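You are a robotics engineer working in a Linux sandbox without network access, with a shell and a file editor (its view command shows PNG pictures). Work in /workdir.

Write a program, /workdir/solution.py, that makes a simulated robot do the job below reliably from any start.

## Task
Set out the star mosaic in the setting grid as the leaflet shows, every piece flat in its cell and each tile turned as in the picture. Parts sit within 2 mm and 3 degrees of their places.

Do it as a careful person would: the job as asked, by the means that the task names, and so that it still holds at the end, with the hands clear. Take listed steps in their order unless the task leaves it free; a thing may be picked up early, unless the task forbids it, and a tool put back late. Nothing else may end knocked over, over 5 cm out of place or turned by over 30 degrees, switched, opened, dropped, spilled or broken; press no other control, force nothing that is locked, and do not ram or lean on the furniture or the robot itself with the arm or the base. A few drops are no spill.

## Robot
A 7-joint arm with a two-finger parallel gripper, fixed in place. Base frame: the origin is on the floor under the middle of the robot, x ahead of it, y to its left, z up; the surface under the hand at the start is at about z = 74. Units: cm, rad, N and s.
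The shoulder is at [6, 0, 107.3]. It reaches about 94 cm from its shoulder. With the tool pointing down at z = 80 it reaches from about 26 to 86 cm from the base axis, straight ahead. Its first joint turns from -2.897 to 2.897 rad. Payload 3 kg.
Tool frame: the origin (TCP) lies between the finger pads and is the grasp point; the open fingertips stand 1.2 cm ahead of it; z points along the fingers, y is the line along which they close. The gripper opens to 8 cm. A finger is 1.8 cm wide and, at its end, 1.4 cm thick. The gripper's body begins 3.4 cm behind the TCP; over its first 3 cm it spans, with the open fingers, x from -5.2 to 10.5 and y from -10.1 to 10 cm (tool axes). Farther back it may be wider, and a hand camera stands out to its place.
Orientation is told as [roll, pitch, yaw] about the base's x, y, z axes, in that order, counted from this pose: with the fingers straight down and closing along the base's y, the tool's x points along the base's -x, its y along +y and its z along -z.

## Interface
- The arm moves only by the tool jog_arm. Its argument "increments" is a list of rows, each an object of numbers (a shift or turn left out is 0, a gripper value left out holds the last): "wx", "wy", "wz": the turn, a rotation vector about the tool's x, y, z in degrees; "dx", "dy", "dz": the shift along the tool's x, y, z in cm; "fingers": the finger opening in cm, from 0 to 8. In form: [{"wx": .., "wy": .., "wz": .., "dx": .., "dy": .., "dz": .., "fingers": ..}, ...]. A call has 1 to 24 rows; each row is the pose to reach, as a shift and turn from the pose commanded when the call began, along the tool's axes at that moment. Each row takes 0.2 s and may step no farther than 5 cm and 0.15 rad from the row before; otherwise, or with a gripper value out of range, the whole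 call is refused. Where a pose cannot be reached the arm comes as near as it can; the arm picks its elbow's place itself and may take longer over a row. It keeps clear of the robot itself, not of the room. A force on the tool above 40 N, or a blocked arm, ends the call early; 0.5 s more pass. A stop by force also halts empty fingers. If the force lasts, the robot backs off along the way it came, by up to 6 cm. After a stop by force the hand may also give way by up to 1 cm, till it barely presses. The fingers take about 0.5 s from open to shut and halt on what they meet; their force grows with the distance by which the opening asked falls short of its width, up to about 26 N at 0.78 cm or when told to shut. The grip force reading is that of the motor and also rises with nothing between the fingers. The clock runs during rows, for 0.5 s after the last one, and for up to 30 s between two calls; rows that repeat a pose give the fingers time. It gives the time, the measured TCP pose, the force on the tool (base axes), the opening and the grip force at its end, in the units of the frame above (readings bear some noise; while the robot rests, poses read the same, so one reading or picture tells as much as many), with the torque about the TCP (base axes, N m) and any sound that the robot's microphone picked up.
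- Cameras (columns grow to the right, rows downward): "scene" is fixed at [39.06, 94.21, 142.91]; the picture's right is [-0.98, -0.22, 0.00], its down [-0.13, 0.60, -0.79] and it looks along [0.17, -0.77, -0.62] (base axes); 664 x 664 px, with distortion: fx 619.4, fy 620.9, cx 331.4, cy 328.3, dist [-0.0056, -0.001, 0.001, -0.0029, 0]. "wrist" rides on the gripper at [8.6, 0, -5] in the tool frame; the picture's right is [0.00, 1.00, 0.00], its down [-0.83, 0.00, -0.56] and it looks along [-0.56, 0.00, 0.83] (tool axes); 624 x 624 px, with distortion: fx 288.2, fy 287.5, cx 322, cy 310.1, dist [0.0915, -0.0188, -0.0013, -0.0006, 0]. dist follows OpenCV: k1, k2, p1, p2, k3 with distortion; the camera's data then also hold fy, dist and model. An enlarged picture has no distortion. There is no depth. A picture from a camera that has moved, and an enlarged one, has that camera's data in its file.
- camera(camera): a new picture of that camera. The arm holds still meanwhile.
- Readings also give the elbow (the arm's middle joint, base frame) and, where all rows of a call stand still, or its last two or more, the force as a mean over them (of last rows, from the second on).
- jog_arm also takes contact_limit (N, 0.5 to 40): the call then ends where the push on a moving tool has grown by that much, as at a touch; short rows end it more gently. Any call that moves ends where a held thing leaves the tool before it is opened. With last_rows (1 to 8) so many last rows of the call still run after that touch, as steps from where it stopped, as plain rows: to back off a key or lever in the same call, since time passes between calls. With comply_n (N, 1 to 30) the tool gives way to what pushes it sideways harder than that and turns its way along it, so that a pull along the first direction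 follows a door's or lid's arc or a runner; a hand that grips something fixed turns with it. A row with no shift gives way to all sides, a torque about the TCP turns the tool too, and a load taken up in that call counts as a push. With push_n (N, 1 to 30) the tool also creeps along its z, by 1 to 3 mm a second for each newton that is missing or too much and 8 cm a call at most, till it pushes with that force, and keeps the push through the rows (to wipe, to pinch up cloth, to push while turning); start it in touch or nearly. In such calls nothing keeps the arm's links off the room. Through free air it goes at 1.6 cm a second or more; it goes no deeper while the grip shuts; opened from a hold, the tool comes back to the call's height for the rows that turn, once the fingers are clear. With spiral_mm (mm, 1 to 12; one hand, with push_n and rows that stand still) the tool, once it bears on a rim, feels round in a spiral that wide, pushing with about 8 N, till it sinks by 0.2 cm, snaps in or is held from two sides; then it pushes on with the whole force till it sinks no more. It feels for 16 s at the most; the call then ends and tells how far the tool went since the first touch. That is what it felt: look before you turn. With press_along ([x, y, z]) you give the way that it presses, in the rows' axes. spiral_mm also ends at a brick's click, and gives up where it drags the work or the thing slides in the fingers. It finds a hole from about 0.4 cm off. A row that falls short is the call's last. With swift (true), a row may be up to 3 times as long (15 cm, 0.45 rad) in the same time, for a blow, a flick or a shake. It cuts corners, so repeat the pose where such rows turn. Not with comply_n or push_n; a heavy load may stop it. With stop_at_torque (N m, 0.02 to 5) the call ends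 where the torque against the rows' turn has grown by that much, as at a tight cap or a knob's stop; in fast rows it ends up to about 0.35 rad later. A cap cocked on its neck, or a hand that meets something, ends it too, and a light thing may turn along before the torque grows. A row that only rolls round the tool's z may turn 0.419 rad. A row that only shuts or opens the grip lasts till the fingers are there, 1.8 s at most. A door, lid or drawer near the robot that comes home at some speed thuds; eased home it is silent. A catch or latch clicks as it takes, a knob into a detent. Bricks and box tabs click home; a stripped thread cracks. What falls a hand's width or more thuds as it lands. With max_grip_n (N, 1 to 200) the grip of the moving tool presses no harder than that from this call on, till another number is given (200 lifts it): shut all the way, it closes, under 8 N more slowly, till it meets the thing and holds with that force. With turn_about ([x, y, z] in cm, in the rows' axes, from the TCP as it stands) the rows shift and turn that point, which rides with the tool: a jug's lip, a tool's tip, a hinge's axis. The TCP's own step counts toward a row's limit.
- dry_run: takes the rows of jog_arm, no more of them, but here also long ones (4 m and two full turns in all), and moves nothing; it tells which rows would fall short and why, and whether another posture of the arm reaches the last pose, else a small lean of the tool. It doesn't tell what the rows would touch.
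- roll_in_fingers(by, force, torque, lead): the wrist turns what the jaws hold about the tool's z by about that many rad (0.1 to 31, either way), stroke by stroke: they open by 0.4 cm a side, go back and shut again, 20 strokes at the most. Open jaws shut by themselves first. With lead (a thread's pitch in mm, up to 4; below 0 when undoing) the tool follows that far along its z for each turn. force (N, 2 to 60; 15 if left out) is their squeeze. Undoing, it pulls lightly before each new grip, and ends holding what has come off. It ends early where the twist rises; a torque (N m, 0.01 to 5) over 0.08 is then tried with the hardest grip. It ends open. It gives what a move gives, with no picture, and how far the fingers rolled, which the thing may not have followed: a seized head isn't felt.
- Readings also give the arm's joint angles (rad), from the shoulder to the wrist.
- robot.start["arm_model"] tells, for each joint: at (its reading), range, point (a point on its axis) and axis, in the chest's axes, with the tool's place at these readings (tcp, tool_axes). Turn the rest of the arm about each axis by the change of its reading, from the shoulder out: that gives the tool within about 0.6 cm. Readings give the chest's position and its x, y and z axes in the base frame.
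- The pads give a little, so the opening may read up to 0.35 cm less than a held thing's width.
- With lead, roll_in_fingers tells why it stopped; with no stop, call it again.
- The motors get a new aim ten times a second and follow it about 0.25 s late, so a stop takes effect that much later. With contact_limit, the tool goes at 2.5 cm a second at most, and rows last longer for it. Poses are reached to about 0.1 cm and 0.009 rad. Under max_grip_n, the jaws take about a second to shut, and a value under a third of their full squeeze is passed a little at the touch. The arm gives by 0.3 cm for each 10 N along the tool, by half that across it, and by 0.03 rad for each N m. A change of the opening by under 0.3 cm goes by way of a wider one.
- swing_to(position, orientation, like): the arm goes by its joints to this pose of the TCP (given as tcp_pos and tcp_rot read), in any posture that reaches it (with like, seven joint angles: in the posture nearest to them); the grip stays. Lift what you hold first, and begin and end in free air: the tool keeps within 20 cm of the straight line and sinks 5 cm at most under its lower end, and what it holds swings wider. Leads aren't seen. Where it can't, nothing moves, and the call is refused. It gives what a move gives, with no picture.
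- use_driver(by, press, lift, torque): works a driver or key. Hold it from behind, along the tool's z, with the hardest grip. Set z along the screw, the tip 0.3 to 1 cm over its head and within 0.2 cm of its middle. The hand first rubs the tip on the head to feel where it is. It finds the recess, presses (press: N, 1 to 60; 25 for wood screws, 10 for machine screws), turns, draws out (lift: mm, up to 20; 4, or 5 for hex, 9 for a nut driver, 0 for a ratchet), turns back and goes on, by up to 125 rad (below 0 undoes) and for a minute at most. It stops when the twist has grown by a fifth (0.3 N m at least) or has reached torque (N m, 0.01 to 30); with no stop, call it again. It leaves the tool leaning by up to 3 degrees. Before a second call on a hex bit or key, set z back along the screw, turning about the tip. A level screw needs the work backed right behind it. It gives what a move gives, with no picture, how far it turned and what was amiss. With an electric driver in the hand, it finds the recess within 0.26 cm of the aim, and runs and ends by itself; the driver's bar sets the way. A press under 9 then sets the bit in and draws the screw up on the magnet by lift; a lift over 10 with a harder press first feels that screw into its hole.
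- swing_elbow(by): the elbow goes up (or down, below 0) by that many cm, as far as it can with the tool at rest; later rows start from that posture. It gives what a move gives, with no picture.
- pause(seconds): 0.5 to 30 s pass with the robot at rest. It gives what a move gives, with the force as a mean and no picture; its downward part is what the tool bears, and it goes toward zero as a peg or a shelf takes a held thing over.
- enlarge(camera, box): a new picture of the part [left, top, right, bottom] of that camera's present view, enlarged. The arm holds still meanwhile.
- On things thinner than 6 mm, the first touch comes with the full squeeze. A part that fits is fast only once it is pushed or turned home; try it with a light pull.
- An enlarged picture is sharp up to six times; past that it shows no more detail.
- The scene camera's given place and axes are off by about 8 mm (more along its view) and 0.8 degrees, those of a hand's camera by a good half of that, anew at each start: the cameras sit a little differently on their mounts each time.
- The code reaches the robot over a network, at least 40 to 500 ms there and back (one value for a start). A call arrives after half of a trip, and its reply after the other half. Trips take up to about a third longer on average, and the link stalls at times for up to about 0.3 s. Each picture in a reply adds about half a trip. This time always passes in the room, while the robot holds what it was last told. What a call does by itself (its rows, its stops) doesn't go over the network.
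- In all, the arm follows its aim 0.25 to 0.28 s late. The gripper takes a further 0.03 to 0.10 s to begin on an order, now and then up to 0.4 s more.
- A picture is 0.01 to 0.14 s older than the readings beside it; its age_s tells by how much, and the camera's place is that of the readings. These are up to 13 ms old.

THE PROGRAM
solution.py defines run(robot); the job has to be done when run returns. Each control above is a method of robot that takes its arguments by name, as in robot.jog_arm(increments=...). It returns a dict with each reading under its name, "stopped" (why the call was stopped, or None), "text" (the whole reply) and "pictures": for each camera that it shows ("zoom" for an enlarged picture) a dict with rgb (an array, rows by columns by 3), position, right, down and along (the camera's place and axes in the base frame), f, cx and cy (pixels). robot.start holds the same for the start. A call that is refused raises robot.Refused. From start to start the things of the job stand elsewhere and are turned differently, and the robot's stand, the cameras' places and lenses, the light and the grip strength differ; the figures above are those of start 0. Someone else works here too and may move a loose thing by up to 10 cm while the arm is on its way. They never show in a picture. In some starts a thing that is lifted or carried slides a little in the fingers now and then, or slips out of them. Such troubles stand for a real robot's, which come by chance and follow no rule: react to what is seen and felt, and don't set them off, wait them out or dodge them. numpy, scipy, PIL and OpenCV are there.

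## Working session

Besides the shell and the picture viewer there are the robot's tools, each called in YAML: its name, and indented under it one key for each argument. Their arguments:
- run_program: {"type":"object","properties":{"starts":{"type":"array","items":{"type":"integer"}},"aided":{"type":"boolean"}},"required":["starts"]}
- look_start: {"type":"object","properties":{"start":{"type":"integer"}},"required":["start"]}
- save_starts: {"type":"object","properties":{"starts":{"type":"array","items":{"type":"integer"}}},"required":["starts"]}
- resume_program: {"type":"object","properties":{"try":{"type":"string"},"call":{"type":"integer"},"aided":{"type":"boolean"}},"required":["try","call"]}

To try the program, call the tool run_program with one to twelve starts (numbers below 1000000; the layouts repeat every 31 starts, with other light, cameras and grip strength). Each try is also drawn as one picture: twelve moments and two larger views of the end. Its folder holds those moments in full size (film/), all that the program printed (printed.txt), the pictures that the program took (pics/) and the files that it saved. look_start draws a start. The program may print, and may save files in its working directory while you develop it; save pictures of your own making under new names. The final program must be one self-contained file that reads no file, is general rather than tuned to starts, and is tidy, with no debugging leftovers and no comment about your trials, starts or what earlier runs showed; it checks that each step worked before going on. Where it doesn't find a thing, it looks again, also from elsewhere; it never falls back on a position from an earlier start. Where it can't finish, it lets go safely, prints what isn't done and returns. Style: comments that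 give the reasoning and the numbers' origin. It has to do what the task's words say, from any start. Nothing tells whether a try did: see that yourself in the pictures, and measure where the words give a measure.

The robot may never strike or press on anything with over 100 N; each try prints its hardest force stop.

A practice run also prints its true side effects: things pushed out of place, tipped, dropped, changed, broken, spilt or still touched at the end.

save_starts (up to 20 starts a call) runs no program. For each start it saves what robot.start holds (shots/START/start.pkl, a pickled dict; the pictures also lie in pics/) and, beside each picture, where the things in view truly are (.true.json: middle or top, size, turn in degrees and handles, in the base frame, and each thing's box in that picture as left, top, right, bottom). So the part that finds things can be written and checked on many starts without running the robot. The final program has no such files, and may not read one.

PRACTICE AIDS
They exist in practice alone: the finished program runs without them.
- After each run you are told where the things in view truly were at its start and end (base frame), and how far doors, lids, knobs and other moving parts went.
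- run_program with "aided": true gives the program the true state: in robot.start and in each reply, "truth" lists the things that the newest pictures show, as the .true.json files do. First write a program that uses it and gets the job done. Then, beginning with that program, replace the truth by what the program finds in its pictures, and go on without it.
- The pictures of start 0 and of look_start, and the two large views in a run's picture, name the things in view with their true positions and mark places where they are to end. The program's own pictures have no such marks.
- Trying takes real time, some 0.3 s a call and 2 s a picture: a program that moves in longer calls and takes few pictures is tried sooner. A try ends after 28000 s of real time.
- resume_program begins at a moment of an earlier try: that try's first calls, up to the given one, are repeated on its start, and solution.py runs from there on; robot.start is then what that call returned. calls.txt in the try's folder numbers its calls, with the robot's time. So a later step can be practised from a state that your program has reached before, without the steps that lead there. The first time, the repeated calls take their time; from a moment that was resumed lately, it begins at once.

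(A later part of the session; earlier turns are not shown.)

```bash
cd /workdir; cat dev/parts/1_base.py dev/parts/2_view.py
```

```text
"""Sets out the star mosaic in the setting grid, step by step as the leaflet shows.

The hand camera is first calibrated on the grid's four screws and the grid's height is
felt. Each piece is then looked at from close by, pinched by its top few millimetres (so
that the fingertips stay above the pieces already set), measured in the hand, lowered into
its cell, let go and checked in a picture. Pieces beyond the upright hand's reach are first
fetched with a leaning hand. Units are cm, rad and N; poses are 4 x 4 matrices.
"""
import itertools
from collections import namedtuple

import cv2
import numpy as np
from scipy import fft, ndimage
from scipy.optimize import least_squares, linprog
from scipy.spatial.transform import Rotation

# The pieces and the grid, measured in enlarged pictures and by touch. A piece's frame
# lies in the middle of its top face, the grid's frame in the middle of its cells' floor.
THICK = 1.0
ROUNDING = 0.12                   # the radius of a piece's edges
HALF = {"sun": (2.4, 2.4), "point": (2.4, 2.4), "diamond": (2.4, 2.4), "strip": (10.2, 0.9)}
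SAME_TURNS = {"sun": (0,), "point": (0,), "diamond": (0, 1, 2, 3), "strip": (0, 2)}
SUN_DISC, SUN_RING = 3.47, 3.87   # radii about the tile's (+, +) corner
DIAMOND = 1.07                    # half the red diamond's diagonal
PITCH = 5.2                       # from rib to rib
RIM = 11.5                        # from the grid's middle to its screws and strip channels
GRID_HALF = 13.1
PLATE = 0.8                       # the cells' floor above the table
RIB = 0.5                         # wedge-shaped, so a cell catches a piece 0.17 off
SCREW = 0.58                      # the screw heads above the cells' floor

# The leaflet: an A3 card that leans back by 30 degrees on a stand.
CARD_HEIGHT, CARD_LEAN = 26.5, np.radians(30)
BOX_DEPTH, BOX_HEIGHT = 11.0, 7.0   # the stock boxes' room, behind the card's foot
TABLE = 74.0                        # as the robot's description gives it; felt exactly later

# The hand (tool axes): the fingers from the robot's description, the rest from pictures.
TIP = 1.2                         # fingertips ahead of the TCP
FINGER_WIDE, FINGER_THICK = 1.8, 1.4
HAND_BOXES = (((-2.2, 2.2), (-10.3, 10.3), (-9.5, -3.4)),     # the fingers' rail
              ((-5.3, 3.2), (-3.0, 3.0), (-10.0, -5.0)),      # its middle
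              ((3.2, 10.5), (-2.5, 2.5), (-9.0, -4.0)),       # camera
              ((-7.5, 4.5), (-7.5, 7.5), (-15.0, -11.0)))     # wrist
DOWN = np.diag([-1.0, 1.0, -1.0, 1.0])                        # the tool at zero angles


class Setback(Exception):
    """A step that didn't work and may be tried anew."""


class Trouble(Exception):
    """Something that keeps the job from going on."""


# ---------------------------------------------------------------- geometry

def pose(at=(0, 0, 0), turn=(0, 0, 0)):
    """The pose with this position and rotation vector."""
    matrix = np.eye(4)
    matrix[:3, :3] = Rotation.from_rotvec(turn).as_matrix()
    matrix[:3, 3] = at
    return matrix


def flat(at, yaw=0.0):
    return pose(at, (0, 0, yaw))


def raised(matrix, height):
    return pose((0, 0, height)) @ matrix


def inverse(matrix):
    return np.linalg.inv(matrix)


def place_points(matrix, points):
    return np.asarray(points, float) @ matrix[:3, :3].T + matrix[:3, 3]


def turn_of(matrix):
    return Rotation.from_matrix(matrix[:3, :3]).as_rotvec()


def yaw_of(matrix):
    return np.arctan2(matrix[1, 0] - matrix[0, 1], matrix[0, 0] + matrix[1, 1])


def tilt_of(matrix):
    return np.arccos(min(1.0, abs(matrix[2, 2])))


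def wrap(angle):
    return (angle + np.pi) % (2 * np.pi) - np.pi


def apart(a, b):
    """The level distance between two poses."""
    return np.hypot(*(a[:2, 3] - b[:2, 3]))


def part_way(start, end, share):
    rest = inverse(start) @ end
    return start @ pose(share * rest[:3, 3], share * turn_of(rest))


def box_points(spans, step=np.inf):
    """Points that fill a box, no farther apart than step (its corners by default)."""
    axes = [np.linspace(a, b, max(2, int(np.ceil((b - a) / step)) + 1)) for a, b in spans]
    return np.stack(np.meshgrid(*axes, indexing="ij"), -1).reshape(-1, 3)


def ramp(value, zero, one):
    return np.clip((value - zero) / (one - zero), 0, 1)


class Piece:
    """A tile or strip. The (+, +) corner is a sun's middle and a point's blue corner."""

    def __init__(self, kind, where, score=0.0):
        self.kind, self.pose, self.score = kind, where, score
        self.failures = 0   # grasps and looks that came to nothing
        self.doubts = 0     # grows with each look that should have shown it and did not

    def points(self, step=np.inf):
        a, b = HALF[self.kind]
        return place_points(self.pose, box_points(((-a, a), (-b, b), (-THICK, 0)), step))

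    def top_at(self, points, margin):
        """The height of the top face at these points, or -inf beside it."""
        normal, middle = self.pose[:3, 2], self.pose[:3, 3]
        level = points[..., :2] - middle[:2]
        rise = -(level @ normal[:2]) / normal[2]
        local = level @ self.pose[:2, :2] + rise[..., None] * self.pose[2, :2]
        over = np.all(np.abs(local) < np.add(HALF[self.kind], margin), -1)
        return np.where(over, middle[2] + rise, -np.inf)


Slot = namedtuple("Slot", "name kind pose")


def mosaic(grid):
    """The places of the pieces, in the order of the leaflet's steps.

    Each step is one piece, repeated in quarter turns about the middle. The suns meet in
    the middle; each point has its blue corner at a corner of the block of suns.
    """
    inner, outer = PITCH / 2, 1.5 * PITCH
    steps = ((2, "sun", inner, inner, 2), (3, "point", outer, inner, 1),
             (4, "point", outer, -inner, 2), (5, "diamond", outer, outer, 0),
             (6, "strip", RIM, 0, 1))
    return [Slot(f"step {step}, {kind} {n + 1}", kind,
                 grid @ flat((0, 0, 0), n * np.pi / 2) @ flat((x, y, THICK), turn * np.pi / 2))
            for step, kind, x, y, turn in steps for n in range(4)]


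def misfit(found, wanted, kind):
    """How far a piece is from a pose: level shift, turn, and its corners' worst height."""
    offset = inverse(wanted) @ found
    turn = min(abs(wrap(yaw_of(offset) - n * np.pi / 2)) for n in SAME_TURNS[kind])
    rise = abs(offset[2, 3]) + np.abs(offset[2, :2]) @ HALF[kind]
    return np.hypot(*offset[:2, 3]), turn, rise


# ---------------------------------------------------------------- pictures

def camera_pose(picture):
    axes = np.array([picture[name] for name in ("right", "down", "along")], float).T
    return pose(picture["position"], Rotation.from_matrix(axes).as_rotvec())


# The hand camera as the robot's description states it, in tool axes.
STATED_MOUNT = pose((8.6, 0, -5.12), Rotation.from_euler("xyz", (-34.2, 0, 90), True).as_rotvec())


class View:
    """A picture, the pose it was taken from, and which of its pixels show the table."""

    def __init__(self, picture, gap=None):
        self.raw, self.gap, self.stated = picture["rgb"], gap, camera_pose(picture)
        self.tool = self.stated @ inverse(STATED_MOUNT)
        self.focal = np.array([picture["f"], picture.get("fy", picture["f"])], float)
        self.centre = np.array([picture["cx"], picture["cy"]]) - 0.5   # from pixel edges to middles
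        self.dist = picture.get("dist", np.zeros(5))
        self.correct(np.eye(4), 1.0)

    def correct(self, mount, balance):
        """Applies the camera's error on its mount and a colour balance."""
        self.camera, self.rgb = self.stated @ mount, (self.raw * balance).astype(np.float32)
        self.clear = np.zeros(self.raw.shape[:2], np.uint8)
        self.clear[2:-2, 2:-2] = 1
        if self.gap is not None:
            self.hide_hand(self.gap)

    def project(self, points, camera=None):
        """The pixels of points; those far outside the field of view go to -1000."""
        local = place_points(inverse(self.camera if camera is None else camera), points)
        depth = np.maximum(local[..., 2], 1e-3)
        x, y = local[..., 0] / depth, local[..., 1] / depth
        r2 = x * x + y * y
        k1, k2, p1, p2, k3 = self.dist
        radial = 1 + r2 * (k1 + r2 * (k2 + r2 * k3))
        bent = np.stack([x * radial + 2 * p1 * x * y + p2 * (r2 + 2 * x * x),
                         y * radial + p1 * (r2 + 2 * y * y) + 2 * p2 * x * y], -1)
        return np.where(r2[..., None] < 3.5, bent * self.focal + self.centre, -1000.0)

    def hide(self, points):
        """Marks the pixels that the convex hull of these points covers."""
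        pixels = self.project(points)
        pixels = pixels[pixels[:, 0] != -1000.0]
        if len(pixels) > 2:
            cv2.fillConvexPoly(self.clear, cv2.convexHull(np.int32(pixels)), 0)

    def hide_hand(self, gap):
        for side in (-1, 1):
            pad = ((-1.0, 1.0), (gap / 2 + 0.03, gap / 2 + 1.55), (-1.0, TIP + 0.1))
            root = ((-1.3, 1.3), (gap / 2 + 0.2, gap / 2 + 3.0), (-3.6, -2.2))
            neck = ((-1.1, 1.1), (gap / 2 + 0.1, gap / 2 + 1.8), (-1.0, -0.6))
            for boxes in ((pad,), (neck, root)):
                corners = np.vstack([box_points(box) for box in boxes]) * (1, side, 1)
                self.hide(place_points(self.tool, corners))
        self.hide(place_points(self.tool, box_points(((-3, 2.2), (-10, 10), (-7, -3.3)), 1.0)))

    def sample(self, pixels, image=None):
        """The colours at a 2-D array of pixels, and whether each is in clear view."""
        pixels = pixels.astype(np.float32)
        colours = cv2.remap(self.rgb if image is None else image, pixels, None, cv2.INTER_LINEAR)
        return colours, cv2.remap(self.clear, pixels, None, cv2.INTER_NEAREST) > 0


class Map:
    """A view as seen from straight above: the plane of a frame, to scale.

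    Rows run along the frame's x and columns along its y.
    """

    def __init__(self, view, frame, half, scale):
        self.frame, self.scale = frame, scale
        self.middle = np.round(np.multiply(half, scale) * np.ones(2)).astype(int)
        index = np.stack(np.indices(2 * self.middle + 1), -1)
        self.points = self.point(index)
        # Smoothing first keeps fine grain from folding into the coarser map.
        distance = np.linalg.norm(view.camera[:3, 3] - frame[:3, 3])
        blur = 0.35 * view.focal[0] / distance / scale
        image = cv2.GaussianBlur(view.rgb, (0, 0), blur) if blur > 0.5 else view.rgb
        self.rgb, self.seen = view.sample(view.project(self.points), image)
        self.light = self.rgb.mean(-1) + 2
        red, green, blue = np.moveaxis(self.rgb + 2, -1, 0)
        self.warm, self.red = (red - blue) / (red + blue), (red - green) / (red + green)

    def point(self, index):
        level = (np.asarray(index) - self.middle) / self.scale
        return level @ self.frame[:3, :2].T + self.frame[:3, 3]

    def stencil(self, radius, yaw):
        """The x and y of a template's pixels, in a frame turned by yaw against the map's."""
        count = int(np.ceil(radius * self.scale))
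        u, v = (np.indices((2 * count + 1,) * 2) - count) / self.scale
        return u * np.cos(yaw) + v * np.sin(yaw), v * np.cos(yaw) - u * np.sin(yaw)


def correlator(image, radius):
    """A function that slides a centred template (up to this radius) over the image."""
    shape = [fft.next_fast_len(size + 2 * radius + 1, True) for size in image.shape]
    spectrum = fft.rfft2(image.astype(np.float32), shape)

    def correlate(template):
        start = template.shape[0] // 2
        product = spectrum * fft.rfft2(template[::-1, ::-1].astype(np.float32), shape)
        whole = fft.irfft2(product, shape)
        return whole[start:start + image.shape[0], start:start + image.shape[1]]
    return correlate


def unit_sum(weights):
    return weights / weights.sum()


# ---------------------------------------------------------------- the grid and the leaflet

def find_grid(view, frame, half, yaws):
    """The likeliest pose of the empty grid in a frame's plane, and its score (0 to 1).

    It is told by its colour (a grey square on wood) and by its dark lines together.
    """
    top = Map(view, frame, half, 4.0)
    shade = np.log(top.light)
    lines = cv2.morphologyEx(shade, cv2.MORPH_BLACKHAT, np.ones((5, 5), np.uint8))
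    inside = ndimage.binary_erosion(top.seen, iterations=2)
    radius = 23.0
    lines_at = correlator(ramp(lines, 0.02, 0.2) * inside, int(radius * top.scale))
    # Under any colour cast the wood is warmer than the grid by about 0.35.
    grey = (0.2 - np.clip(top.warm, -0.15, 0.5)) / 0.35
    grey_at = correlator(grey * top.seen, int(radius * top.scale))
    best = (-1.0, frame)
    for yaw in yaws:
        x, y = top.stencil(radius, yaw)
        out = np.maximum(abs(x), abs(y))
        off_rib = np.minimum(*(abs((v + PITCH / 2) % PITCH - PITCH / 2) for v in (x, y)))
        field = out < 2 * PITCH + 0.5
        ribs = unit_sum(field * ramp(off_rib, 0.45, 0.1)) - unit_sum(field * (off_rib > 0.8))
        square = unit_sum(out < GRID_HALF) - unit_sum(abs(out - GRID_HALF - 1.5) < 1.2)
        score = np.sqrt(np.clip(lines_at(ribs), 0, 1) * np.clip(grey_at(square), 0, 1))
        index = np.unravel_index(score.argmax(), score.shape)
        if score[index] > best[0]:
            best = (score[index], flat(top.point(index), yaw_of(frame) + yaw))
    return best


def screw_points(grid):
    return place_points(grid, [(x, y, SCREW) for x in (-RIM, RIM) for y in (-RIM, RIM)])


def find_screw(view, point, radius):
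    """The pixel of the dark socket in a screw's head near this point, or None."""
    top = Map(view, flat(point), radius + 0.7, 50.0)
    if not top.seen.all():
        return None
    shade, blob = np.log(top.light), 0
    for size in (0.13 * top.scale, 0.2 * top.scale):
        xx, yy, xy = (ndimage.gaussian_filter(shade, size, order) * size ** 2
                      for order in ((2, 0), (0, 2), (1, 1)))
        blob = blob + np.maximum(xx * yy - xy ** 2, 0) * (xx > 0)
    blob[np.linalg.norm(top.points - point, axis=-1) > radius] = 0
    index = np.unravel_index(blob.argmax(), blob.shape)
    if blob[index] < 3e-4:
        return None
    return view.project(top.point(ndimage.center_of_mass(np.maximum(blob - 0.8 * blob[index], 0))))


def sight_screws(views, grids, radius):
    """The screws that each view shows within radius of where its grid has them."""
    return [(v, s, pixel) for v, (view, grid) in enumerate(zip(views, grids))
            for s, point in enumerate(screw_points(grid))
            if (pixel := find_screw(view, point, radius)) is not None]


def calibrate(views, sights, grid, floor=None):
    """The hand camera's true place on its mount and the grid's pose, from sights of the screws.

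    A sight is (view number, screw number, pixel). Upright views cannot tell the camera's
    height on the hand from the grid's height: a felt floor settles that. Also returns
    each sight's error in pixels.
    """
    def unpack(x):
        return pose(x[:3], x[3:6]), grid @ flat(x[6:9], x[9])

    def pixel_errors(x):
        mount, found = unpack(x)
        screws = screw_points(found)
        return np.array([views[v].project(screws[s], views[v].stated @ mount) - pixel
                         for v, s, pixel in sights]).reshape(-1, 2)

    def residuals(x):
        # A sight is good to 0.2 px, the mount as stated to 0.6 cm and 0.012 rad.
        height = 0.0 if floor is None else (grid[2, 3] + x[8] - floor) / 0.005
        return np.r_[(pixel_errors(x) * trust[:, None]).ravel() / 0.2,
                     x[:6] / np.repeat((0.6, 0.012), 3), height]

    x, trust = np.zeros(10), np.ones(len(sights))
    for outlier in (4.0, 2.0, 1.0, 0.5, 0.5, 0.5):
        x = least_squares(residuals, x, x_scale="jac").x
        errors = np.linalg.norm(pixel_errors(x), axis=1)
        trust = 1 / (1 + (errors / outlier) ** 2)
    return (*unpack(x), errors)


def find_card(view, table):
    """The middle of the leaflet's foot (x pointing behind it) and half its width, or None.

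    table is the grid's frame at the table's height; the card stands beyond the grid.
    """
    top = Map(view, table @ pose((GRID_HALF + 9, 0, 0)), (8.5, 36), 6.0)
    white = top.seen & (abs(top.warm) < 0.16) & (top.light > 1.15 * np.median(top.light[:8]))
    # Tiles are narrower than 8 cm, so only the card's blank lower margin holds such a line.
    white = cv2.morphologyEx(white.astype(np.uint8), cv2.MORPH_OPEN,
                             np.ones((2, int(8 * top.scale) | 1), np.uint8))
    columns = np.flatnonzero(white.any(0))
    if len(columns) < 30 * top.scale:
        return None
    rows = white[:, columns].argmax(0).astype(float)
    middle = abs(columns - np.median(columns)) < 15 * top.scale
    line = least_squares(lambda k: k[0] * columns[middle] + k[1] - rows[middle],
                         (0.0, np.median(rows)), loss="cauchy").x
    foot = columns[abs(np.polyval(line, columns) - rows) < 0.7 * top.scale]
    ends = top.point([(np.polyval(line, c), c) for c in (foot.min(), foot.max())])
    along = ends[1] - ends[0]
    if not 36 < np.linalg.norm(along) < 50:
        return None
    return flat(ends.mean(0), np.arctan2(-along[0], along[1])), np.linalg.norm(along) / 2
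```

```bash
cd /workdir; cat dev/parts/3_pieces.py dev/parts/4_arm.py
```

```text
# ---------------------------------------------------------------- the pieces

# Colours as they come out once the picture is balanced on the grid's grey.
GREY = 130.0
BLUE, ORANGE, CREAM, RED = np.array([(40, 62, 125), (181, 130, 35), (205, 192, 172), (154, 69, 43)])
ANY = np.zeros(3)

# How freely a fit may shift and turn a piece, along and about the piece's own axes.
LYING = np.array([1, 1, 1e-4, 1e-5, 1e-5, 0.3])
SUNK = np.array([0.03, 0.03, 1, 1e-5, 1e-5, 0.01])
FREE = np.array([1, 1, 1, 0.2, 0.2, 0.3])


def colour_classes(top):
    """How much each pixel of a map looks like each glaze, from 0 to 1.

    Balanced, warm is 0.3 on wood, 0 on the grid, 0.1 on cream, 0.7 on orange and -0.5 on
    blue; red is 0.15 on wood and 0.37 on red. Cream is 2.2 times as light as wood, the
    grid 1.4 times and a strip 0.4 times. The limits leave room for shadow and glare.
    """
    wood = top.seen & (abs(top.warm - 0.3) < 0.08) & (top.red < 0.2)
    grey = top.seen & (abs(top.warm) < 0.04)
    levels = np.r_[top.light[wood], top.light[grey] / 1.4]
    light = top.light / (np.median(levels) if len(levels) else GREY / 1.4)
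    neutral = ramp(top.warm, 0.22, 0.15) * ramp(top.warm, -0.2, -0.1)
    tinted = np.maximum(ramp(top.warm, 0.015, 0.055), ramp(light, 1.7, 2.0))
    classes = {"blue": ramp(top.warm, -0.06, -0.22),
               "orange": ramp(top.warm, 0.38, 0.5) * ramp(top.red, 0.3, 0.25) * ramp(light, 0.5, 0.8),
               "red": ramp(top.red, 0.18, 0.26),
               "cream": neutral * tinted * ramp(light, 0.9, 1.25),
               "black": neutral * (0.45 + 0.55 * ramp(light, 0.95, 0.65))}
    return {name: share * top.seen for name, share in classes.items()}


def pattern(kind, x, y):
    """Where a piece shows which glaze, and a band just round it."""
    a, b = HALF[kind]
    out = np.maximum(abs(x) - a, abs(y) - b)
    face = ramp(out, 0.0, -0.25)
    if kind == "sun":
        radius = np.hypot(x - a, y - b)
        parts = {"orange": radius < SUN_DISC - 0.1, "blue": radius > SUN_RING + 0.1}
    elif kind == "point":
        parts = {"blue": x + y > 0.15, "cream": x + y < -0.15}
    elif kind == "diamond":
        parts = {"red": abs(x) + abs(y) < DIAMOND - 0.15, "cream": abs(x) + abs(y) > DIAMOND + 0.2}
    else:
        parts = {"black": True}
    # A strip's side is as black as its top, so the band keeps farther off.
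    near = 0.6 if kind == "strip" else 0.15
    band = (out > near) & (out < near + 0.6)
    return {name: face * part for name, part in parts.items()}, band


def spot_pieces(view, frame, half, kinds=tuple(HALF)):
    """Pieces whose top lies near a frame's plane, by their patterns; good to about 0.3 cm."""
    top = Map(view, frame, half, 4.0)
    radius = int(13 * top.scale)
    shares = {name: correlator(share, radius) for name, share in colour_classes(top).items()}
    found = []
    for kind in kinds:
        period = 2 * np.pi / len(SAME_TURNS[kind])
        step = np.radians(2.5 if kind == "strip" else 7.5)
        best, best_yaw = np.zeros(top.seen.shape), np.zeros(top.seen.shape)
        for yaw in np.arange(0, period, step):
            parts, band = pattern(kind, *top.stencil(np.hypot(*HALF[kind]) + 1.6, yaw))
            score = 1.0
            for name, part in parts.items():
                weight = 0.9 if kind == "strip" else 0.35
                score = score * np.clip(shares[name](unit_sum(part) - weight * unit_sum(band)), 0, 1)
            score = score ** (1 / len(parts))
            best_yaw[score > best] = yaw
            best = np.maximum(best, score)
        peaks = (best == ndimage.maximum_filter(best, 9)) & (best > 0.4)
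        found += [Piece(kind, flat(top.point(index), yaw_of(frame) + best_yaw[tuple(index)]),
                        best[tuple(index)]) for index in np.argwhere(peaks)]
    return distinct(found)


def overlap(a, b):
    """Whether two finds claim the same room."""
    return any(np.isfinite(one.top_at(other.pose[:3, 3], 0.6)) for one, other in ((a, b), (b, a)))


def same_piece(a, b, within):
    shift, turn, _ = misfit(a.pose, b.pose, a.kind)
    return a.kind == b.kind and shift < within and turn < 0.15


def distinct(pieces):
    """The pieces, best first, without those that overlap a better one."""
    kept = []
    for piece in sorted(pieces, key=lambda piece: -piece.score):
        if not any(overlap(piece, other) for other in kept):
            kept.append(piece)
    return kept


def edges(kind, eye):
    """Points on the edges that an eye sees, all in the piece's frame.

    Returns the points, their tangents, the change of colour towards the tangent's left
    (zero where any will do) and the number of the edge each lies on: 0 to 3 are the
    outline, 1 and 3 being a strip's ends.
    """
    a, b = HALF[kind]
    lines = []

    def line(start, end, z, change):
        start, end = np.r_[start, z], np.r_[end, z]
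        length = np.linalg.norm(end - start)
        count = int(np.clip(length / 0.25, 8, 36))
        share = np.linspace(0.25 / length, 1 - 0.25 / length, count)[:, None]
        lines.append((start + share * (end - start), np.tile((end - start) / length, (count, 1)), change))

    corners = np.array([(a, b), (-a, b), (-a, -b), (a, -b)])
    for start, end in zip(corners, np.roll(corners, -1, 0)):
        middle = (start + end) / 2
        outward = middle / np.linalg.norm(middle)
        slant = np.arctan2((eye[:2] - middle) @ outward, abs(eye[2]))
        # The line of sight grazes a rounded edge inside the sharp corner. On a black strip
        # the edge also mirrors what lies behind, as if it were 2.5 times as round.
        inset = ROUNDING * (1 + (abs(np.sin(slant)) - 1) / np.cos(slant)) * outward
        if kind != "strip":
            line(start - inset * (slant < 0), end - inset * (slant < 0), 0, ANY)
        elif slant >= 0:
            line(start, end, -THICK, ANY)   # its side is as black as its top
        elif slant > -1.15:
            line(start - 2.5 * inset, end - 2.5 * inset, 0, ANY)
        else:
            lines.append((np.zeros((0, 3)), np.zeros((0, 3)), ANY))   # too grazing to be trusted
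    if kind == "point":
        line((-a, b), (a, -b), 0, BLUE - CREAM)
    elif kind == "diamond":
        tips = DIAMOND * np.array([(1, 0), (0, 1), (-1, 0), (0, -1)])
        for start, end in zip(tips, np.roll(tips, -1, 0)):
            line(start, end, 0, RED - CREAM)
    elif kind == "sun":
        angle = np.linspace(np.pi + 0.1, 1.5 * np.pi - 0.1, 18)
        ray = np.c_[np.cos(angle), np.sin(angle), 0 * angle]
        for radius, change in ((SUN_DISC, ORANGE - CREAM), (SUN_RING, CREAM - BLUE)):
            lines.append(((*HALF[kind], 0) + radius * ray, np.cross((0, 0, 1), ray), change))
    counts = [len(points) for points, _, _ in lines]
    return (np.vstack([points for points, _, _ in lines]), np.vstack([way for _, way, _ in lines]),
            np.repeat([change for _, _, change in lines], counts, 0),
            np.repeat(np.arange(len(lines)), counts))


Trace = namedtuple("Trace", "points normals pixels strength scale line")


def trace_edges(view, kind, where, window):
    """Where the picture shows a piece's edges, searched within window cm across each."""
    points, tangents, changes, line = edges(kind, (inverse(where) @ view.camera)[:3, 3])
    world = place_points(where, points)
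    pixels = view.project(world)
    along = view.project(place_points(where, points + 0.08 * tangents)) - pixels
    # Pictures run clockwise, so the tangent's left on the top face is (dy, -dx) there.
    normals = along[:, ::-1] * (1, -1) / (np.linalg.norm(along, axis=1, keepdims=True) + 1e-9)
    aside = view.project(place_points(where, points + 0.08 * np.cross((0, 0, 1), tangents))) - pixels
    scale = np.maximum(np.sum(aside * normals, 1) / 0.08,
                       0.7 * view.focal[0] / np.linalg.norm(world - view.camera[:3, 3], axis=1))
    scale = np.minimum(scale, 80.0)
    reach = np.maximum(window * scale, 2.0)
    step = max(0.5, reach.max() / 24)
    count = int(np.ceil((reach.max() + 3) / step))
    offsets = np.arange(-count, count + 1) * step
    across = pixels[:, None] + offsets[:, None] * normals[:, None]
    samples = [view.sample(across + shift * along[:, None]) for shift in (-1.5, -0.5, 0.5, 1.5)]
    colours = np.mean([colour for colour, _ in samples], 0)
    seen = np.all([clear for _, clear in samples], 0)
    blur = max(1.0, 0.012 * np.median(scale), step)
    slope = ndimage.gaussian_filter1d(colours, blur / step, 1, order=1) * 2.5 * blur / step
    slope /= ndimage.gaussian_filter1d(colours.mean(-1), 2 * blur / step, 1)[..., None] + 30
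    size = np.linalg.norm(changes, axis=1)
    strength = np.where(size[:, None] > 0, np.einsum("ijk,ik->ij", slope, changes / (size[:, None] + 1e-9)),
                        np.linalg.norm(slope, axis=-1))
    strength *= ndimage.minimum_filter1d(seen, 2 * int(2 / step + 0.5) + 1, 1)
    peak = np.zeros(strength.shape, bool)
    peak[:, 1:-1] = (strength[:, 1:-1] > strength[:, :-2]) & (strength[:, 1:-1] >= strength[:, 2:])
    closeness = np.clip(1 - 0.7 * (offsets / reach[:, None]) ** 2, 0, 1) * (abs(offsets) <= reach[:, None])
    merit = np.sqrt(np.maximum(strength, 0)) * closeness * peak
    at = np.clip(merit.argmax(1), 1, 2 * count - 1)
    rows = np.arange(len(at))
    before, here, after = (strength[rows, at + shift] for shift in (-1, 0, 1))
    between = np.clip(0.5 * (before - after) / np.minimum(before - 2 * here + after, -1e-9), -0.5, 0.5)
    pixels = pixels + (offsets[at] + between * step)[:, None] * normals
    keep = np.all(seen | (abs(offsets) > 3), 1)
    return Trace(*(values[keep] for values in
                   (points, normals, pixels, here * (merit[rows, at] > 0), scale, line)))


def fit_piece(view, kind, start, spread, windows=(0.5, 0.3, 0.15, 0.1)):
    """Fits a piece's edges to a picture. Its score is the share of them that were met."""
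    def errors(x):
        return np.sum((view.project(place_points(moved(x), trace.points)) - trace.pixels) * trace.normals, 1)

    def moved(x):
        return start @ pose(x[:3], x[3:])

    x, unsure = np.zeros(6), 0.035
    if kind == "strip":
        # Highlights make its edges twice as unsure as a tile's, and they hardly tell its roll.
        unsure, spread = 0.07, spread * (1, 1, 1, 0.03, 0.1, 1)
    for window in windows:
        trace = trace_edges(view, kind, moved(x), max(window, 3 * unsure))
        if len(trace.points) < 30:
            return Piece(kind, start, 0.0)
        # Steps under 6 % of the brightness are grain, and no edge is better than 0.7 px.
        trust = ramp(trace.strength, 0.06, 0.25)
        noise = np.maximum(unsure * trace.scale, 0.7)
        for _ in range(3):
            error = errors(x)
            slopes = np.stack([(errors(x + 1e-4 * unit) - error) / 1e-4 for unit in np.eye(6)], 1)
            stray = error / np.maximum(noise, 0.3 * window * trace.scale)
            weight = trust / noise ** 2 / (1 + stray ** 2) ** 2
            normal = slopes.T @ (weight[:, None] * slopes) + np.diag(spread ** -2.0)
            x -= np.linalg.solve(normal, slopes.T @ (weight * error) + x / spread ** 2)
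    return Piece(kind, moved(x), fit_score(kind, trace, abs(errors(x)) / noise))


def fit_score(kind, trace, strays):
    """The geometric mean, over groups of edges that each must show, of the share that does."""
    met = ramp(trace.strength, 0.05, 0.1) * ramp(strays, 2.0, 1.0)
    lines = np.flatnonzero(np.bincount(trace.line) > 3)
    if kind == "strip":
        # Only an end tells where along its line a strip lies. It outdoes the wood's grain.
        met = np.where(trace.line % 2, ramp(trace.strength, 0.15, 0.3) * ramp(strays, 3.0, 2.0), met)
        # A neighbour may hide the foot of its long side.
        met = np.maximum(met, 0.4 * (trace.line % 2 == 0) * (trace.points[:, 2] < 0))
        groups = [lines[lines == n] for n in lines] + [[]] * (not any(lines % 2))
    else:
        # The glaze's edges count as much as the outline: they tell a tile's kind and turn.
        groups = [lines[lines < 4], lines[lines >= 4]]
    shares = [np.mean([met[trace.line == n].mean() for n in group] or 0.0) for group in groups]
    return np.prod(shares) ** (1 / len(shares))


def looks_black(view, where):
    """Whether a strip lies here rather than grey grid, whose channels have like edges."""
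    top = Map(view, where, np.subtract(HALF["strip"], 0.3), 4.0)
    return top.seen.any() and np.percentile(top.light[top.seen], 40) < 0.5 * GREY


# ---------------------------------------------------------------- the arm

# The last joint lets the upright hand turn this far from the arm's own direction.
YAW_RANGE = (-1.8, 3.4)
SLIDE = 13   # the longest slide: it has to fit into one call


def tool_pose(reply):
    return pose(reply["tcp_pos"], Rotation.from_euler("xyz", reply["tcp_rot"]).as_rotvec()) @ DOWN


def upright(at, yaw):
    return flat(at, yaw) @ DOWN


class Arm:
    """Moves the tool between poses in the base frame.

    Rows count from the commanded pose, which no reading gives, so it is kept in aim.
    """

    def __init__(self, robot):
        self.robot = robot
        self.read(robot.start)
        self.aim = self.tool
        self.shoulder = np.add(robot.start["chest position"], robot.start["arm_model"]["point"][1])

    def read(self, reply):
        self.tool, self.gap = tool_pose(reply), reply["finger_gap"]
        self.joints = np.array(reply["joint angles"])

    def bearing(self, where):
        return np.arctan2(*(where[:2, 3] - self.shoulder[:2])[::-1])

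    def wrist_turn(self, tool):
        """The tool's yaw from the arm's direction, counted so that it never crosses the stop."""
        middle = np.mean(YAW_RANGE)
        return middle + wrap(yaw_of(tool @ DOWN) - self.bearing(tool) - middle)

    def spare_reach(self, tool):
        """How much farther the arm could stretch, from the lengths in its model.

        The sixth joint lies 20.7 behind the TCP and 8.8 to the side, at most 71.4 from
        the shoulder.
        """
        way = tool[:3, 3] - self.shoulder
        along = way @ tool[:3, 2]
        return 71.4 - np.hypot(along - 20.7, np.sqrt(way @ way - along ** 2) - 8.8)

    def reaches(self, tool):
        return self.spare_reach(tool) > 0.3 and YAW_RANGE[0] < self.wrist_turn(tool) < YAW_RANGE[1]

    def glide(self, start, end, step, turn=0.14, eased=True):
        """The poses of a straight move in steps up to these; yaw and lean change apart."""
        def parts(tool):
            yaw = self.bearing(tool) + self.wrist_turn(tool)
            return np.r_[tool[:3, 3], turn_of(tool @ DOWN @ flat((0, 0, 0), -yaw)), yaw]

        first, change = parts(start), parts(end) - parts(start)
        steps = max(np.linalg.norm(change[:3]) / step,
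                    (np.linalg.norm(change[3:6]) + abs(change[6])) / turn, 0.1)
        # The eased move is 1.5 times as fast as its mean at its fastest.
        shares = np.linspace(0, 1, int(np.ceil(steps * (1.5 if eased else 1))) + 1)[1:]
        if eased:
            shares = shares ** 2 * (3 - 2 * shares)
        return [pose(x[:3], x[3:6]) @ upright((0, 0, 0), x[6]) for x in first + shares[:, None] * change]

    def rows(self, poses):
        offsets = inverse(self.aim) @ np.array(poses)
        return [dict(zip(("dx", "dy", "dz", "wx", "wy", "wz"),
                         np.r_[offset[:3, 3], np.degrees(turn_of(offset))].tolist())) for offset in offsets]

    def can_pass(self, stations):
        """Whether the robot itself finds the way through these poses within reach."""
        for turn in (0.5, 0.8, 1.2, 2.0):
            poses = [p for start, end in zip([self.aim] + stations, stations)
                     for p in self.glide(start, end, 30 * turn, turn, eased=False)]
            if len(poses) <= 24:
                break
        try:
            return "would fall short" not in self.robot.dry_run(increments=self.rows(poses))
        except self.robot.Refused:
            return False

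    def follow(self, poses, fingers=None, **options):
        """Runs through poses. Returns whether a touch ended that, under a contact limit."""
        for first in range(0, len(poses), 24):
            part = poses[first:first + 24]
            rows = self.rows(part)
            if fingers is not None:
                rows[0]["fingers"] = float(np.clip(fingers, 0, 8))
            try:
                reply = self.robot.jog_arm(increments=rows, **options)
            except self.robot.Refused as refusal:
                raise Setback(f"a move was refused: {refusal}")
            self.read(reply)
            stopped = reply["stopped"]
            if stopped and "row's line" in stopped:
                way = part[-1][:3, 3] - self.aim[:3, 3]
                share = (self.tool[:3, 3] - self.aim[:3, 3]) @ way / (way @ way + 1e-9)
                self.aim = part_way(self.aim, part[-1], np.clip(share, -0.5, 1.5))
                return True
            if stopped or "out of reach" in reply["text"]:
                self.aim = self.tool
                raise Setback(stopped or "a pose was out of reach")
            self.aim = part[-1]
        return False

    def move(self, target, step=2.0, fingers=None):
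        self.follow(self.glide(self.aim, target, step), fingers)

    def feel(self, target, limit=3.0):
        """Creeps to a pose, or till it touches; 0.1 a row keeps the overshoot to a few newtons."""
        return self.follow(self.glide(self.aim, target, 0.1, eased=False), contact_limit=limit)

    def drag(self, shift):
        """Shifts the fingertips sideways while they bear down with 4 N on what they touch."""
        poses = [self.aim] * 2 + self.glide(self.aim, pose(shift) @ self.aim, SLIDE / 21.5, eased=False)
        self.follow(poses, push_n=4, press_along=(-self.aim[2, :3]).tolist())
        self.aim = self.tool

    def set_fingers(self, gap):
        self.follow([self.aim] * 2, gap)

    def take_bearings(self):
        """Draws aim towards the reading, in free air. Every stop leaves it a little unsure.

        Friction alone holds the tool up to 0.3 off its aim, so less is only partly believed.
        """
        far = np.linalg.norm((self.tool - self.aim)[:3, 3]) > 0.35
        self.aim = part_way(self.aim, self.tool, 0.9 if far else 0.25)

    def is_twisted(self):
        """Whether the elbow has gone far to a side, or the forearm has rolled over."""
        return abs(self.joints[2]) > 1.0 or abs(self.joints[4]) > 1.5

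    def unwind(self, target):
        """Swings the empty hand to an upright pose, in the arm's plain elbow-up posture."""
        like = (self.bearing(target), 0.2, 0.0, 2.1, 0.0, 0.8, -self.wrist_turn(target))
        try:
            self.read(self.robot.swing_to(position=target[:3, 3].tolist(), like=list(map(float, like)),
                                          orientation=[0.0, 0.0, float(yaw_of(target @ DOWN))]))
        except self.robot.Refused as refusal:
            raise Setback(f"a swing was refused: {refusal}")
        self.aim = self.tool
```

```bash
cd /workdir; cat dev/parts/5_bench.py dev/parts/6_plan.py
```

```text
# ---------------------------------------------------------------- what is known of the table

def box_edges(spans, step):
    points = box_points(spans, step)
    return points[np.sum((points == points.min(0)) | (points == points.max(0)), 1) >= 2]


BODY = np.vstack([box_edges(box, 1.0) for box in HAND_BOXES])


def fingertips(gap):
    tip = box_points(((-FINGER_WIDE / 2, FINGER_WIDE / 2), (gap / 2, gap / 2 + FINGER_THICK), (TIP, TIP)), 0.5)
    return np.unique(np.vstack([tip, tip * (1, -1, 1)]), axis=0)


def slid_to(where, eye, height):
    """A pose moved along an eye's line of sight to another height."""
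    sight = where[:3, 3] - eye[:3, 3]
    return pose(sight * (height - where[2, 3]) / sight[2]) @ where


class Bench:
    """The grid, the leaflet, the loose pieces and those already set."""

    def __init__(self, grid, card, card_half):
        self.grid, self.card, self.card_half = grid, card, card_half
        self.table = grid[2, 3] - PLATE
        self.loose, self.seated = [], {}

    def card_points(self):
        slope = box_points(((0, 0), (-self.card_half, self.card_half), (0, CARD_HEIGHT)), 2.0)
        slope[:, 0] = slope[:, 2] * np.tan(CARD_LEAN)
        return place_points(self.card, slope)

    def mark_spots(self):
        """Notes where pieces may be put down: the box round those found is surely table."""
        places = place_points(inverse(self.grid), [self.grid[:3, 3]] +
                              [piece.pose[:3, 3] for piece in self.loose if piece.score > 0.6])
        spans = (*zip(places.min(0)[:2], places.max(0)[:2]), (THICK - PLATE,) * 2)
        self.spots = place_points(self.grid, np.unique(box_points(spans, 1.5), axis=0))

    def over_grid(self, points, margin):
        return np.abs(place_points(inverse(self.grid), points)[..., :2]).max(-1) < GRID_HALF + margin

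    def surface(self, points, margin, skip=()):
        """The height of whatever lies under these points, or within margin of them."""
        height = np.where(self.over_grid(points, margin), self.grid[2, 3] + RIB, self.table)
        for piece in [*self.loose, *self.seated.values()]:
            if piece not in skip:
                height = np.maximum(height, piece.top_at(points, margin))
        behind, along, _ = np.moveaxis(place_points(inverse(self.card), points), -1, 0)
        card = np.clip(behind / np.tan(CARD_LEAN), 0, CARD_HEIGHT) * (abs(along) < self.card_half + 0.7)
        return np.maximum(height, self.table + np.maximum(card, BOX_HEIGHT * (behind > BOX_DEPTH)))

    def room(self, tools, points, margin, skip=()):
        """How high points of the tool stay above everything, at each of these poses."""
        world = np.array([place_points(tool, points) for tool in tools])
        return np.min(world[..., 2] - self.surface(world, margin, skip), -1)

    def lies_flat(self, piece):
        return abs(piece.pose[2, 3] - self.table - THICK) < 0.1 and tilt_of(piece.pose) < 0.02

    def pieces_at(self, points, margin):
        return {piece for piece in self.loose if np.isfinite(piece.top_at(points, margin)).any()}

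    def pieces_on(self, piece):
        return {other for other in self.pieces_at(piece.points(1.0), -0.2)
                if other.pose[2, 3] > piece.pose[2, 3] + 0.3}

    def rested(self, kind, where):
        """The lowest pose at this place in which a piece lies on top of all that is there."""
        a, b = HALF[kind]
        level, base = flat(where[:3, 3], yaw_of(where)), box_points(((-a, a), (-b, b), (1, 1)), 0.6)
        itself = [piece for piece in self.loose if piece.kind == kind and apart(piece.pose, where) < 1.5]
        under = self.surface(place_points(level, base), -0.1, itself)
        plane = linprog((0, 0, 1), -base, -under, bounds=((-0.4, 0.4), (-0.4, 0.4), (None, None))).x
        return raised(level, plane[2] + THICK - where[2, 3]) @ pose(turn=(plane[1], -plane[0], 0))

    def measure(self, view, rough):
        """The exact pose of a find. A piece lies flat on the table unless something props it."""
        kind, level = rough.kind, flat(rough.pose[:3, 3], yaw_of(rough.pose))
        lying = Piece(kind, slid_to(level, view.camera, self.table + THICK))
        if not self.over_grid(lying.points(2.0), -0.5).any():
            lying = fit_piece(view, kind, lying.pose, LYING)
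            if lying.score > 0.75:
                return lying

        def can_rest(where):
            # Between the ribs a piece may lie up to their height lower.
            top = self.rested(kind, where)[2, 3]
            return top > self.table + THICK + 0.2 and -0.3 < top - where[2, 3] < RIB + 0.2

        starts = [rough.pose]
        for height in self.table + np.arange(1.5, 3.1, 0.3):
            guess = slid_to(level, view.camera, height)
            start = self.rested(kind, guess)
            starts.append(raised(start, height - start[2, 3]))
        fits = [fit_piece(view, kind, start, FREE) for start in starts if can_rest(start)]
        propped = [fit for fit in fits if fit.score > max(0.6, lying.score + 0.15) and can_rest(fit.pose)
                   and tilt_of(fit.pose) < 0.5 and (kind != "strip" or looks_black(view, fit.pose))]
        return max(propped, key=lambda fit: fit.score, default=lying)

    def scan(self, view, centre, half, on_grid=False):
        """Brings the loose pieces round a point up to date with a view. Returns those seen."""
        frame = flat((*centre[:2], self.table + THICK), yaw_of(self.grid))

        def in_view(piece):
            top = piece.points(1.2)
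            top = top[top[:, 2] >= np.median(top[:, 2])]
            sight = view.camera[:3, 3] - piece.pose[:3, 3]
            return (np.all(np.abs((inverse(frame) @ piece.pose)[:2, 3]) < np.subtract(half, 2))
                    and sight[2] > 0.45 * np.linalg.norm(sight)
                    and view.sample(view.project(top)[None])[1].mean() > 0.85)

        finds = [piece for piece in spot_pieces(view, frame, half) if not self.over_grid(piece.pose[:3, 3], 0)]
        if on_grid:
            finds += spot_pieces(view, raised(self.grid, RIB + THICK), GRID_HALF + 6)
        # Glare may hide a known piece's colours, but hardly its edges.
        known = [piece for piece in self.loose if in_view(piece)]
        finds = [find for find in finds if in_view(find) and not self.is_seated(find, 0.6)
                 and not any(same_piece(find, piece, 0.4) for piece in known)]
        fits = [self.measure(view, piece) for piece in known + finds]
        fits = distinct([fit for fit in fits if fit.score > 0.5 and not self.is_seated(fit, 0.4)])
        for fit in fits:
            fit.failures = max([old.failures for old in self.loose
                                if old.kind == fit.kind and overlap(old, fit)], default=0)
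        others = [old for old in self.loose if not any(overlap(old, fit) for fit in fits)]
        for piece in set(others) & set(known):
            piece.doubts += np.linalg.norm((piece.pose - view.camera)[:3, 3]) < 25
        self.loose = fits + [piece for piece in others if piece.doubts < 3]
        return fits

    def is_seated(self, piece, within):
        return any(same_piece(piece, other, within) for other in self.seated.values())


# ---------------------------------------------------------------- choosing grasps

# The hand meets a piece at the pose tool, its fingers open to gap, and takes it to the pose
# goal. The deed is to "set" it in its slot, or to "carry" or "slide" it to a handier spot.
Plan = namedtuple("Plan", "deed piece tool gap goal")

HOVER = 5.5       # from this high a tile and its neighbours are in view
PRESS_GAP = 0.5   # nearly shut: the fingertips press as one without squeezing each other
# How deep the fingertips grip. Resting on the neighbours they then hold a piece level with
# the ribs' tops. The lesser depth gets hold of a piece that sits between ribs.
PINCHES = (0.6, 0.38)


def width_of(piece):
    return 2 * HALF[piece.kind][1]


def quarters_of(piece):
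    return (0, 2) if piece.kind == "strip" else range(4)


def grasp_pose(piece, quarter, offset, depth):
    """The tool across a piece. The hand camera is on the side of negative offsets."""
    return piece.pose @ flat((0, 0, 0), quarter * np.pi / 2) @ upright((offset, 0, TIP - depth), 0)


def tool_at_goal(plan):
    return plan.goal @ inverse(plan.piece.pose) @ plan.tool


def ranked(entries):
    """The items of (cost, item) pairs, cheapest first."""
    return [item for _, item in sorted(entries, key=lambda entry: entry[0])]


def pressing_pose(piece, way, lean, yaw):
    """The tool leaning this way, its lowest fingertip edge on the near side of a piece's top."""
    tool = pose(turn=lean * level_way(way - np.pi / 2)) @ upright((0, 0, 0), yaw)
    tips = place_points(tool, fingertips(PRESS_GAP))
    lowest = tips[tips[:, 2] < tips[:, 2].min() + 0.05].mean(0)
    # The spot is 1.1 inside a tile's edge, and on a strip's middle line.
    near = -level_way(way) @ piece.pose[:3, :3] * ((3, 0, 0) if piece.kind == "strip" else 1.3)
    return pose(place_points(piece.pose, near) - lowest) @ tool


def level_way(angle):
    return np.array([np.cos(angle), np.sin(angle), 0.0])


class Planner:
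    """Finds moves that the arm reaches and that leave room for fingers and hand."""

    def __init__(self, arm, bench):
        self.arm, self.bench = arm, bench

    def hand_cost(self, tool, skip=()):
        """Infinite where the hand can't be; more than 0 where its body comes near something."""
        room = self.bench.room([tool], BODY, 0.3, skip)[0] if self.arm.reaches(tool) else -1
        return np.inf if room < 0 else max(0.0, 2 - room)

    def way_cost(self, start, end):
        turn = self.arm.wrist_turn(start) - self.arm.wrist_turn(end)
        return 0.03 * apart(start, end) + 0.5 * abs(turn)

    def spare_over(self, where):
        return self.arm.spare_reach(upright(raised(where, TIP)[:3, 3], 0))

    def lookout(self, piece):
        """An upright pose that shows a piece whole; a strip from the side, with both its ends.

        Glare may hide a piece, so each doubt brings another side and a greater height.
        """
        lack = max(0.0, 2 - self.spare_over(piece.pose))
        height = HOVER + 3 * (piece.kind == "strip") + 2 * piece.doubts + lack
        at = piece.pose[:3, 3] - lack * level_way(self.arm.bearing(piece.pose)) + (0, 0, height)
        options = []
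        for quarter, rise in itertools.product(quarters_of(piece), (0, 4, 8)):
            tool = raised(upright(at, yaw_of(piece.pose) + (quarter + 1) * np.pi / 2), rise)
            way = self.way_cost(self.arm.aim, tool)
            # The camera looks ahead, to a piece beyond reach, where the hand isn't turned.
            cost = rise + lack * (1 - np.cos(self.arm.wrist_turn(tool))) / 2
            options.append((cost + self.hand_cost(tool) + (abs(way - 1) if piece.doubts else way), tool))
        return ranked(options)[0]

    def grasps(self, piece, offsets):
        """All workable grasps at these offsets from a piece's middle, as (cost, tool, gap)."""
        if self.bench.pieces_on(piece):
            return
        for quarter, offset, depth in itertools.product(quarters_of(piece), offsets, PINCHES):
            tool = grasp_pose(piece, quarter, offset, depth)
            cost = self.hand_cost(tool) + 2 * self.way_cost(self.arm.aim, tool)
            if np.isinf(cost) or not self.arm.reaches(raised(tool, HOVER)):
                continue
            # After each failure another side of the piece is favoured.
            cost += piece.failures * (3 + 2 * ((quarter + piece.failures) % 2))
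            cost += 2 * abs(offset) / HALF[piece.kind][0] - 15 * depth
            for play, margin, tight in ((1.2, 0.3, 0), (0.8, 0.15, 2), (0.5, 0.05, 6)):
                gap = width_of(piece) + play
                if self.bench.room([tool], fingertips(gap), margin, [piece])[0] > 0.04:
                    yield cost + tight, tool, gap
                    break

    def direct(self, pieces, slot):
        """The best plan that takes one of these pieces straight to a slot, or None."""
        plans = []
        for piece in pieces:
            # Gripped 1.5 off its middle, a strip has one end well within the camera's view.
            grasps = self.grasps(piece, (-1.5 if piece.kind == "strip" else 0.0,))
            for (cost, tool, gap), turn in itertools.product(grasps, SAME_TURNS[slot.kind]):
                plan = Plan("set", piece, tool, gap, slot.pose @ flat((0, 0, 0), turn * np.pi / 2))
                end = tool_at_goal(plan)
                # With no neighbour under the fingers the piece goes right down.
                held_up = self.bench.room([end], fingertips(width_of(piece)), 0, [piece])[0] < -0.2
                cost += self.hand_cost(end, [piece]) + self.way_cost(tool, end) + 1.5 * held_up
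                if np.isfinite(cost):
                    plans.append((cost, plan))
        return next(iter(ranked(plans)), None)

    def first_passable(self, plans, lift):
        """The first of these plans whose way the robot itself finds within reach, or None."""
        for plan in itertools.islice(plans, 12):
            end = tool_at_goal(plan)
            if self.arm.can_pass([raised(plan.tool, HOVER), plan.tool, raised(end, lift), end]):
                return plan
        return None

    def carry(self, pieces):
        """The best plan that carries one of these pieces to a handier spot, or None."""
        grasps = []
        for piece in pieces:
            # The whole width of the fingers stays on the piece.
            offsets = np.linspace(-1, 1, 7) * (HALF[piece.kind][0] - 1.0)
            grasps += [(cost, (piece, tool, gap)) for cost, tool, gap in self.grasps(piece, offsets)]
        plans = (Plan("carry", piece, tool, gap, goal) for piece, tool, gap in ranked(grasps)[:12]
                 for goal in self.goals(piece, tool))
        return self.first_passable(plans, 3)

    def goals(self, piece, tool):
        """The best few spots, with finger room all round, for a piece that is held like this."""
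        bench, held, goals = self.bench, inverse(piece.pose) @ tool, []
        for turn in (0.0, -0.4, 0.4, -0.8, 0.8, -1.57, 1.57):
            yaw = yaw_of(piece.pose) + turn
            patch = Piece(piece.kind, flat((0, 0, 0), yaw)).points(2.0)
            covered = bench.surface(bench.spots[:, None] + patch, 2.6, [piece]) > bench.table
            for spot in bench.spots[~covered.any(1)]:
                goal = flat(spot, yaw)
                spare = self.spare_over(goal)
                if spare > 2 and apart(goal, piece.pose) > 3:
                    # The outer 12 cm of the reach are kept free for pieces that are slid in.
                    cost = self.way_cost(tool, goal @ held) + abs(turn) + 0.3 * max(0, 12 - spare)
                    goals.append((cost, goal))
        fitting = (goal for goal in ranked(goals) if np.isfinite(self.hand_cost(goal @ held, [piece])))
        return itertools.islice(fitting, 0, 12, 4)

    def grips_at(self, piece, where):
        """For each grip of a piece lying here: its cost and the loose pieces in its way."""
        bench, tips = self.bench, fingertips(width_of(piece) + 1.2)
        lack = 2 * max(0.0, 2.5 - self.spare_over(where))
        yield lack + 8, set()   # no grip at all, as yet
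        for quarter in quarters_of(piece):
            tool = grasp_pose(Piece(piece.kind, where), quarter, 0, PINCHES[1])
            if self.arm.reaches(tool) and bench.room([tool], tips, 0.3, bench.loose)[0] > 0:
                yield lack + self.hand_cost(tool, bench.loose), bench.pieces_at(place_points(tool, tips), 0.6)

    def slide_goal(self, piece):
        """Where to slide a piece so that it can be gripped, and which pieces must go first."""
        bench, points, on_it = self.bench, piece.points(0.8), self.bench.pieces_on(piece)
        # What is close by already does not bar a slide away from it.
        points = points[bench.surface(points, 0.5, [piece]) <= bench.table]
        places = [(-1.0, piece.pose, on_it)]
        for angle in yaw_of(piece.pose) + np.arange(24 * bench.lies_flat(piece)) * np.pi / 12:
            in_way = on_it
            for distance in range(1, SLIDE + 1):
                shift = distance * level_way(angle)
                goal = pose(shift) @ piece.pose
                if (bench.surface(points + shift, 0.5, bench.loose).max(initial=0) > bench.table
                        or np.linalg.norm(bench.spots - goal[:3, 3], axis=1).min() > 4):
                    break
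                in_way = in_way | bench.pieces_at(points + shift, 0.5)
                # A strip follows best along its length.
                across = abs(shift @ piece.pose[:3, 1]) * (piece.kind == "strip")
                places.append((0.1 * distance + 0.3 * across, goal, in_way))
        options = []
        for cost, goal, in_way in places:
            for grip_cost, crowd in self.grips_at(piece, goal):
                first = (in_way | crowd) - {piece}
                options.append((cost + grip_cost + 1.5 * len(first), (goal, first)))
        return ranked(options)[0]

    def fetch(self, pieces):
        """A plan that makes one of these pieces handier, or else one that is in their way."""
        considered = set()
        while pieces:
            goals = {piece: self.slide_goal(piece) for piece in pieces}
            free = [(piece, goal) for piece, (goal, first) in goals.items()
                    if not first and goal is not piece.pose]
            plan = self.slide(free) or self.carry(pieces)
            if plan:
                return plan
            considered.update(pieces)
            pieces = [piece for piece in self.bench.loose if piece not in considered
                      and any(piece in first for _, first in goals.values())]
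        return None

    def slide(self, moves):
        """The best plan that slides one of these pieces to its goal, or None.

        Fingertips that press on its top take a piece along, however the hand is turned,
        and a hand that leans outwards reaches 10 cm farther than an upright one.
        """
        plans = []
        # Beyond a lean of 0.8 the arm's wrist would come within 3 cm of the pieces.
        for (piece, goal), lean, aside, turn in itertools.product(
                moves, np.arange(0, 0.81, 0.1), (0, -0.3, 0.3, -0.6, 0.6), np.arange(-1.6, 3.3, 0.4)):
            bearing = self.arm.bearing(piece.pose)
            tool = pressing_pose(piece, bearing + aside, lean, bearing + turn)
            plan = Plan("slide", piece, tool, PRESS_GAP, goal)
            cost = (2 * self.way_cost(self.arm.aim, tool) + 3 * lean + abs(aside)
                    + 2 * max(0, 1.5 - self.arm.spare_reach(tool))
                    + piece.failures * (3 + np.sin(2 * turn + 2 * piece.failures)))
            for station in (tool, tool_at_goal(plan), raised(tool, HOVER)):
                cost += self.hand_cost(station) if np.isfinite(cost) else 0
            if np.isfinite(cost):
                plans.append((cost, plan))
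        return self.first_passable(ranked(plans), 0)

    def route(self, end, points, step):
        """Poses to end that keep points of the tool clear, drawing back or up if need be."""
        start, routes = self.arm.aim, []
        needed = min(0.8, *self.bench.room([start, end], points, 0.5)) - 0.05
        for back, up in ((0, 0), (0, 1.2), (3, 0), (7, 0), (7, 2), (12, 2), (12, 6), (18, 12)):
            shift = pose(-back * self.bench.grid[:3, 0] + (0, 0, up))
            stations = [start, shift @ start, shift @ end, end] if back or up else [start, end]
            poses = [p for a, b in zip(stations, stations[1:]) for p in self.arm.glide(a, b, step)]
            room = self.bench.room(poses, points, 0.5).min()
            if room >= needed:
                return poses
            routes.append((-room, poses))
        return ranked(routes)[0]
```

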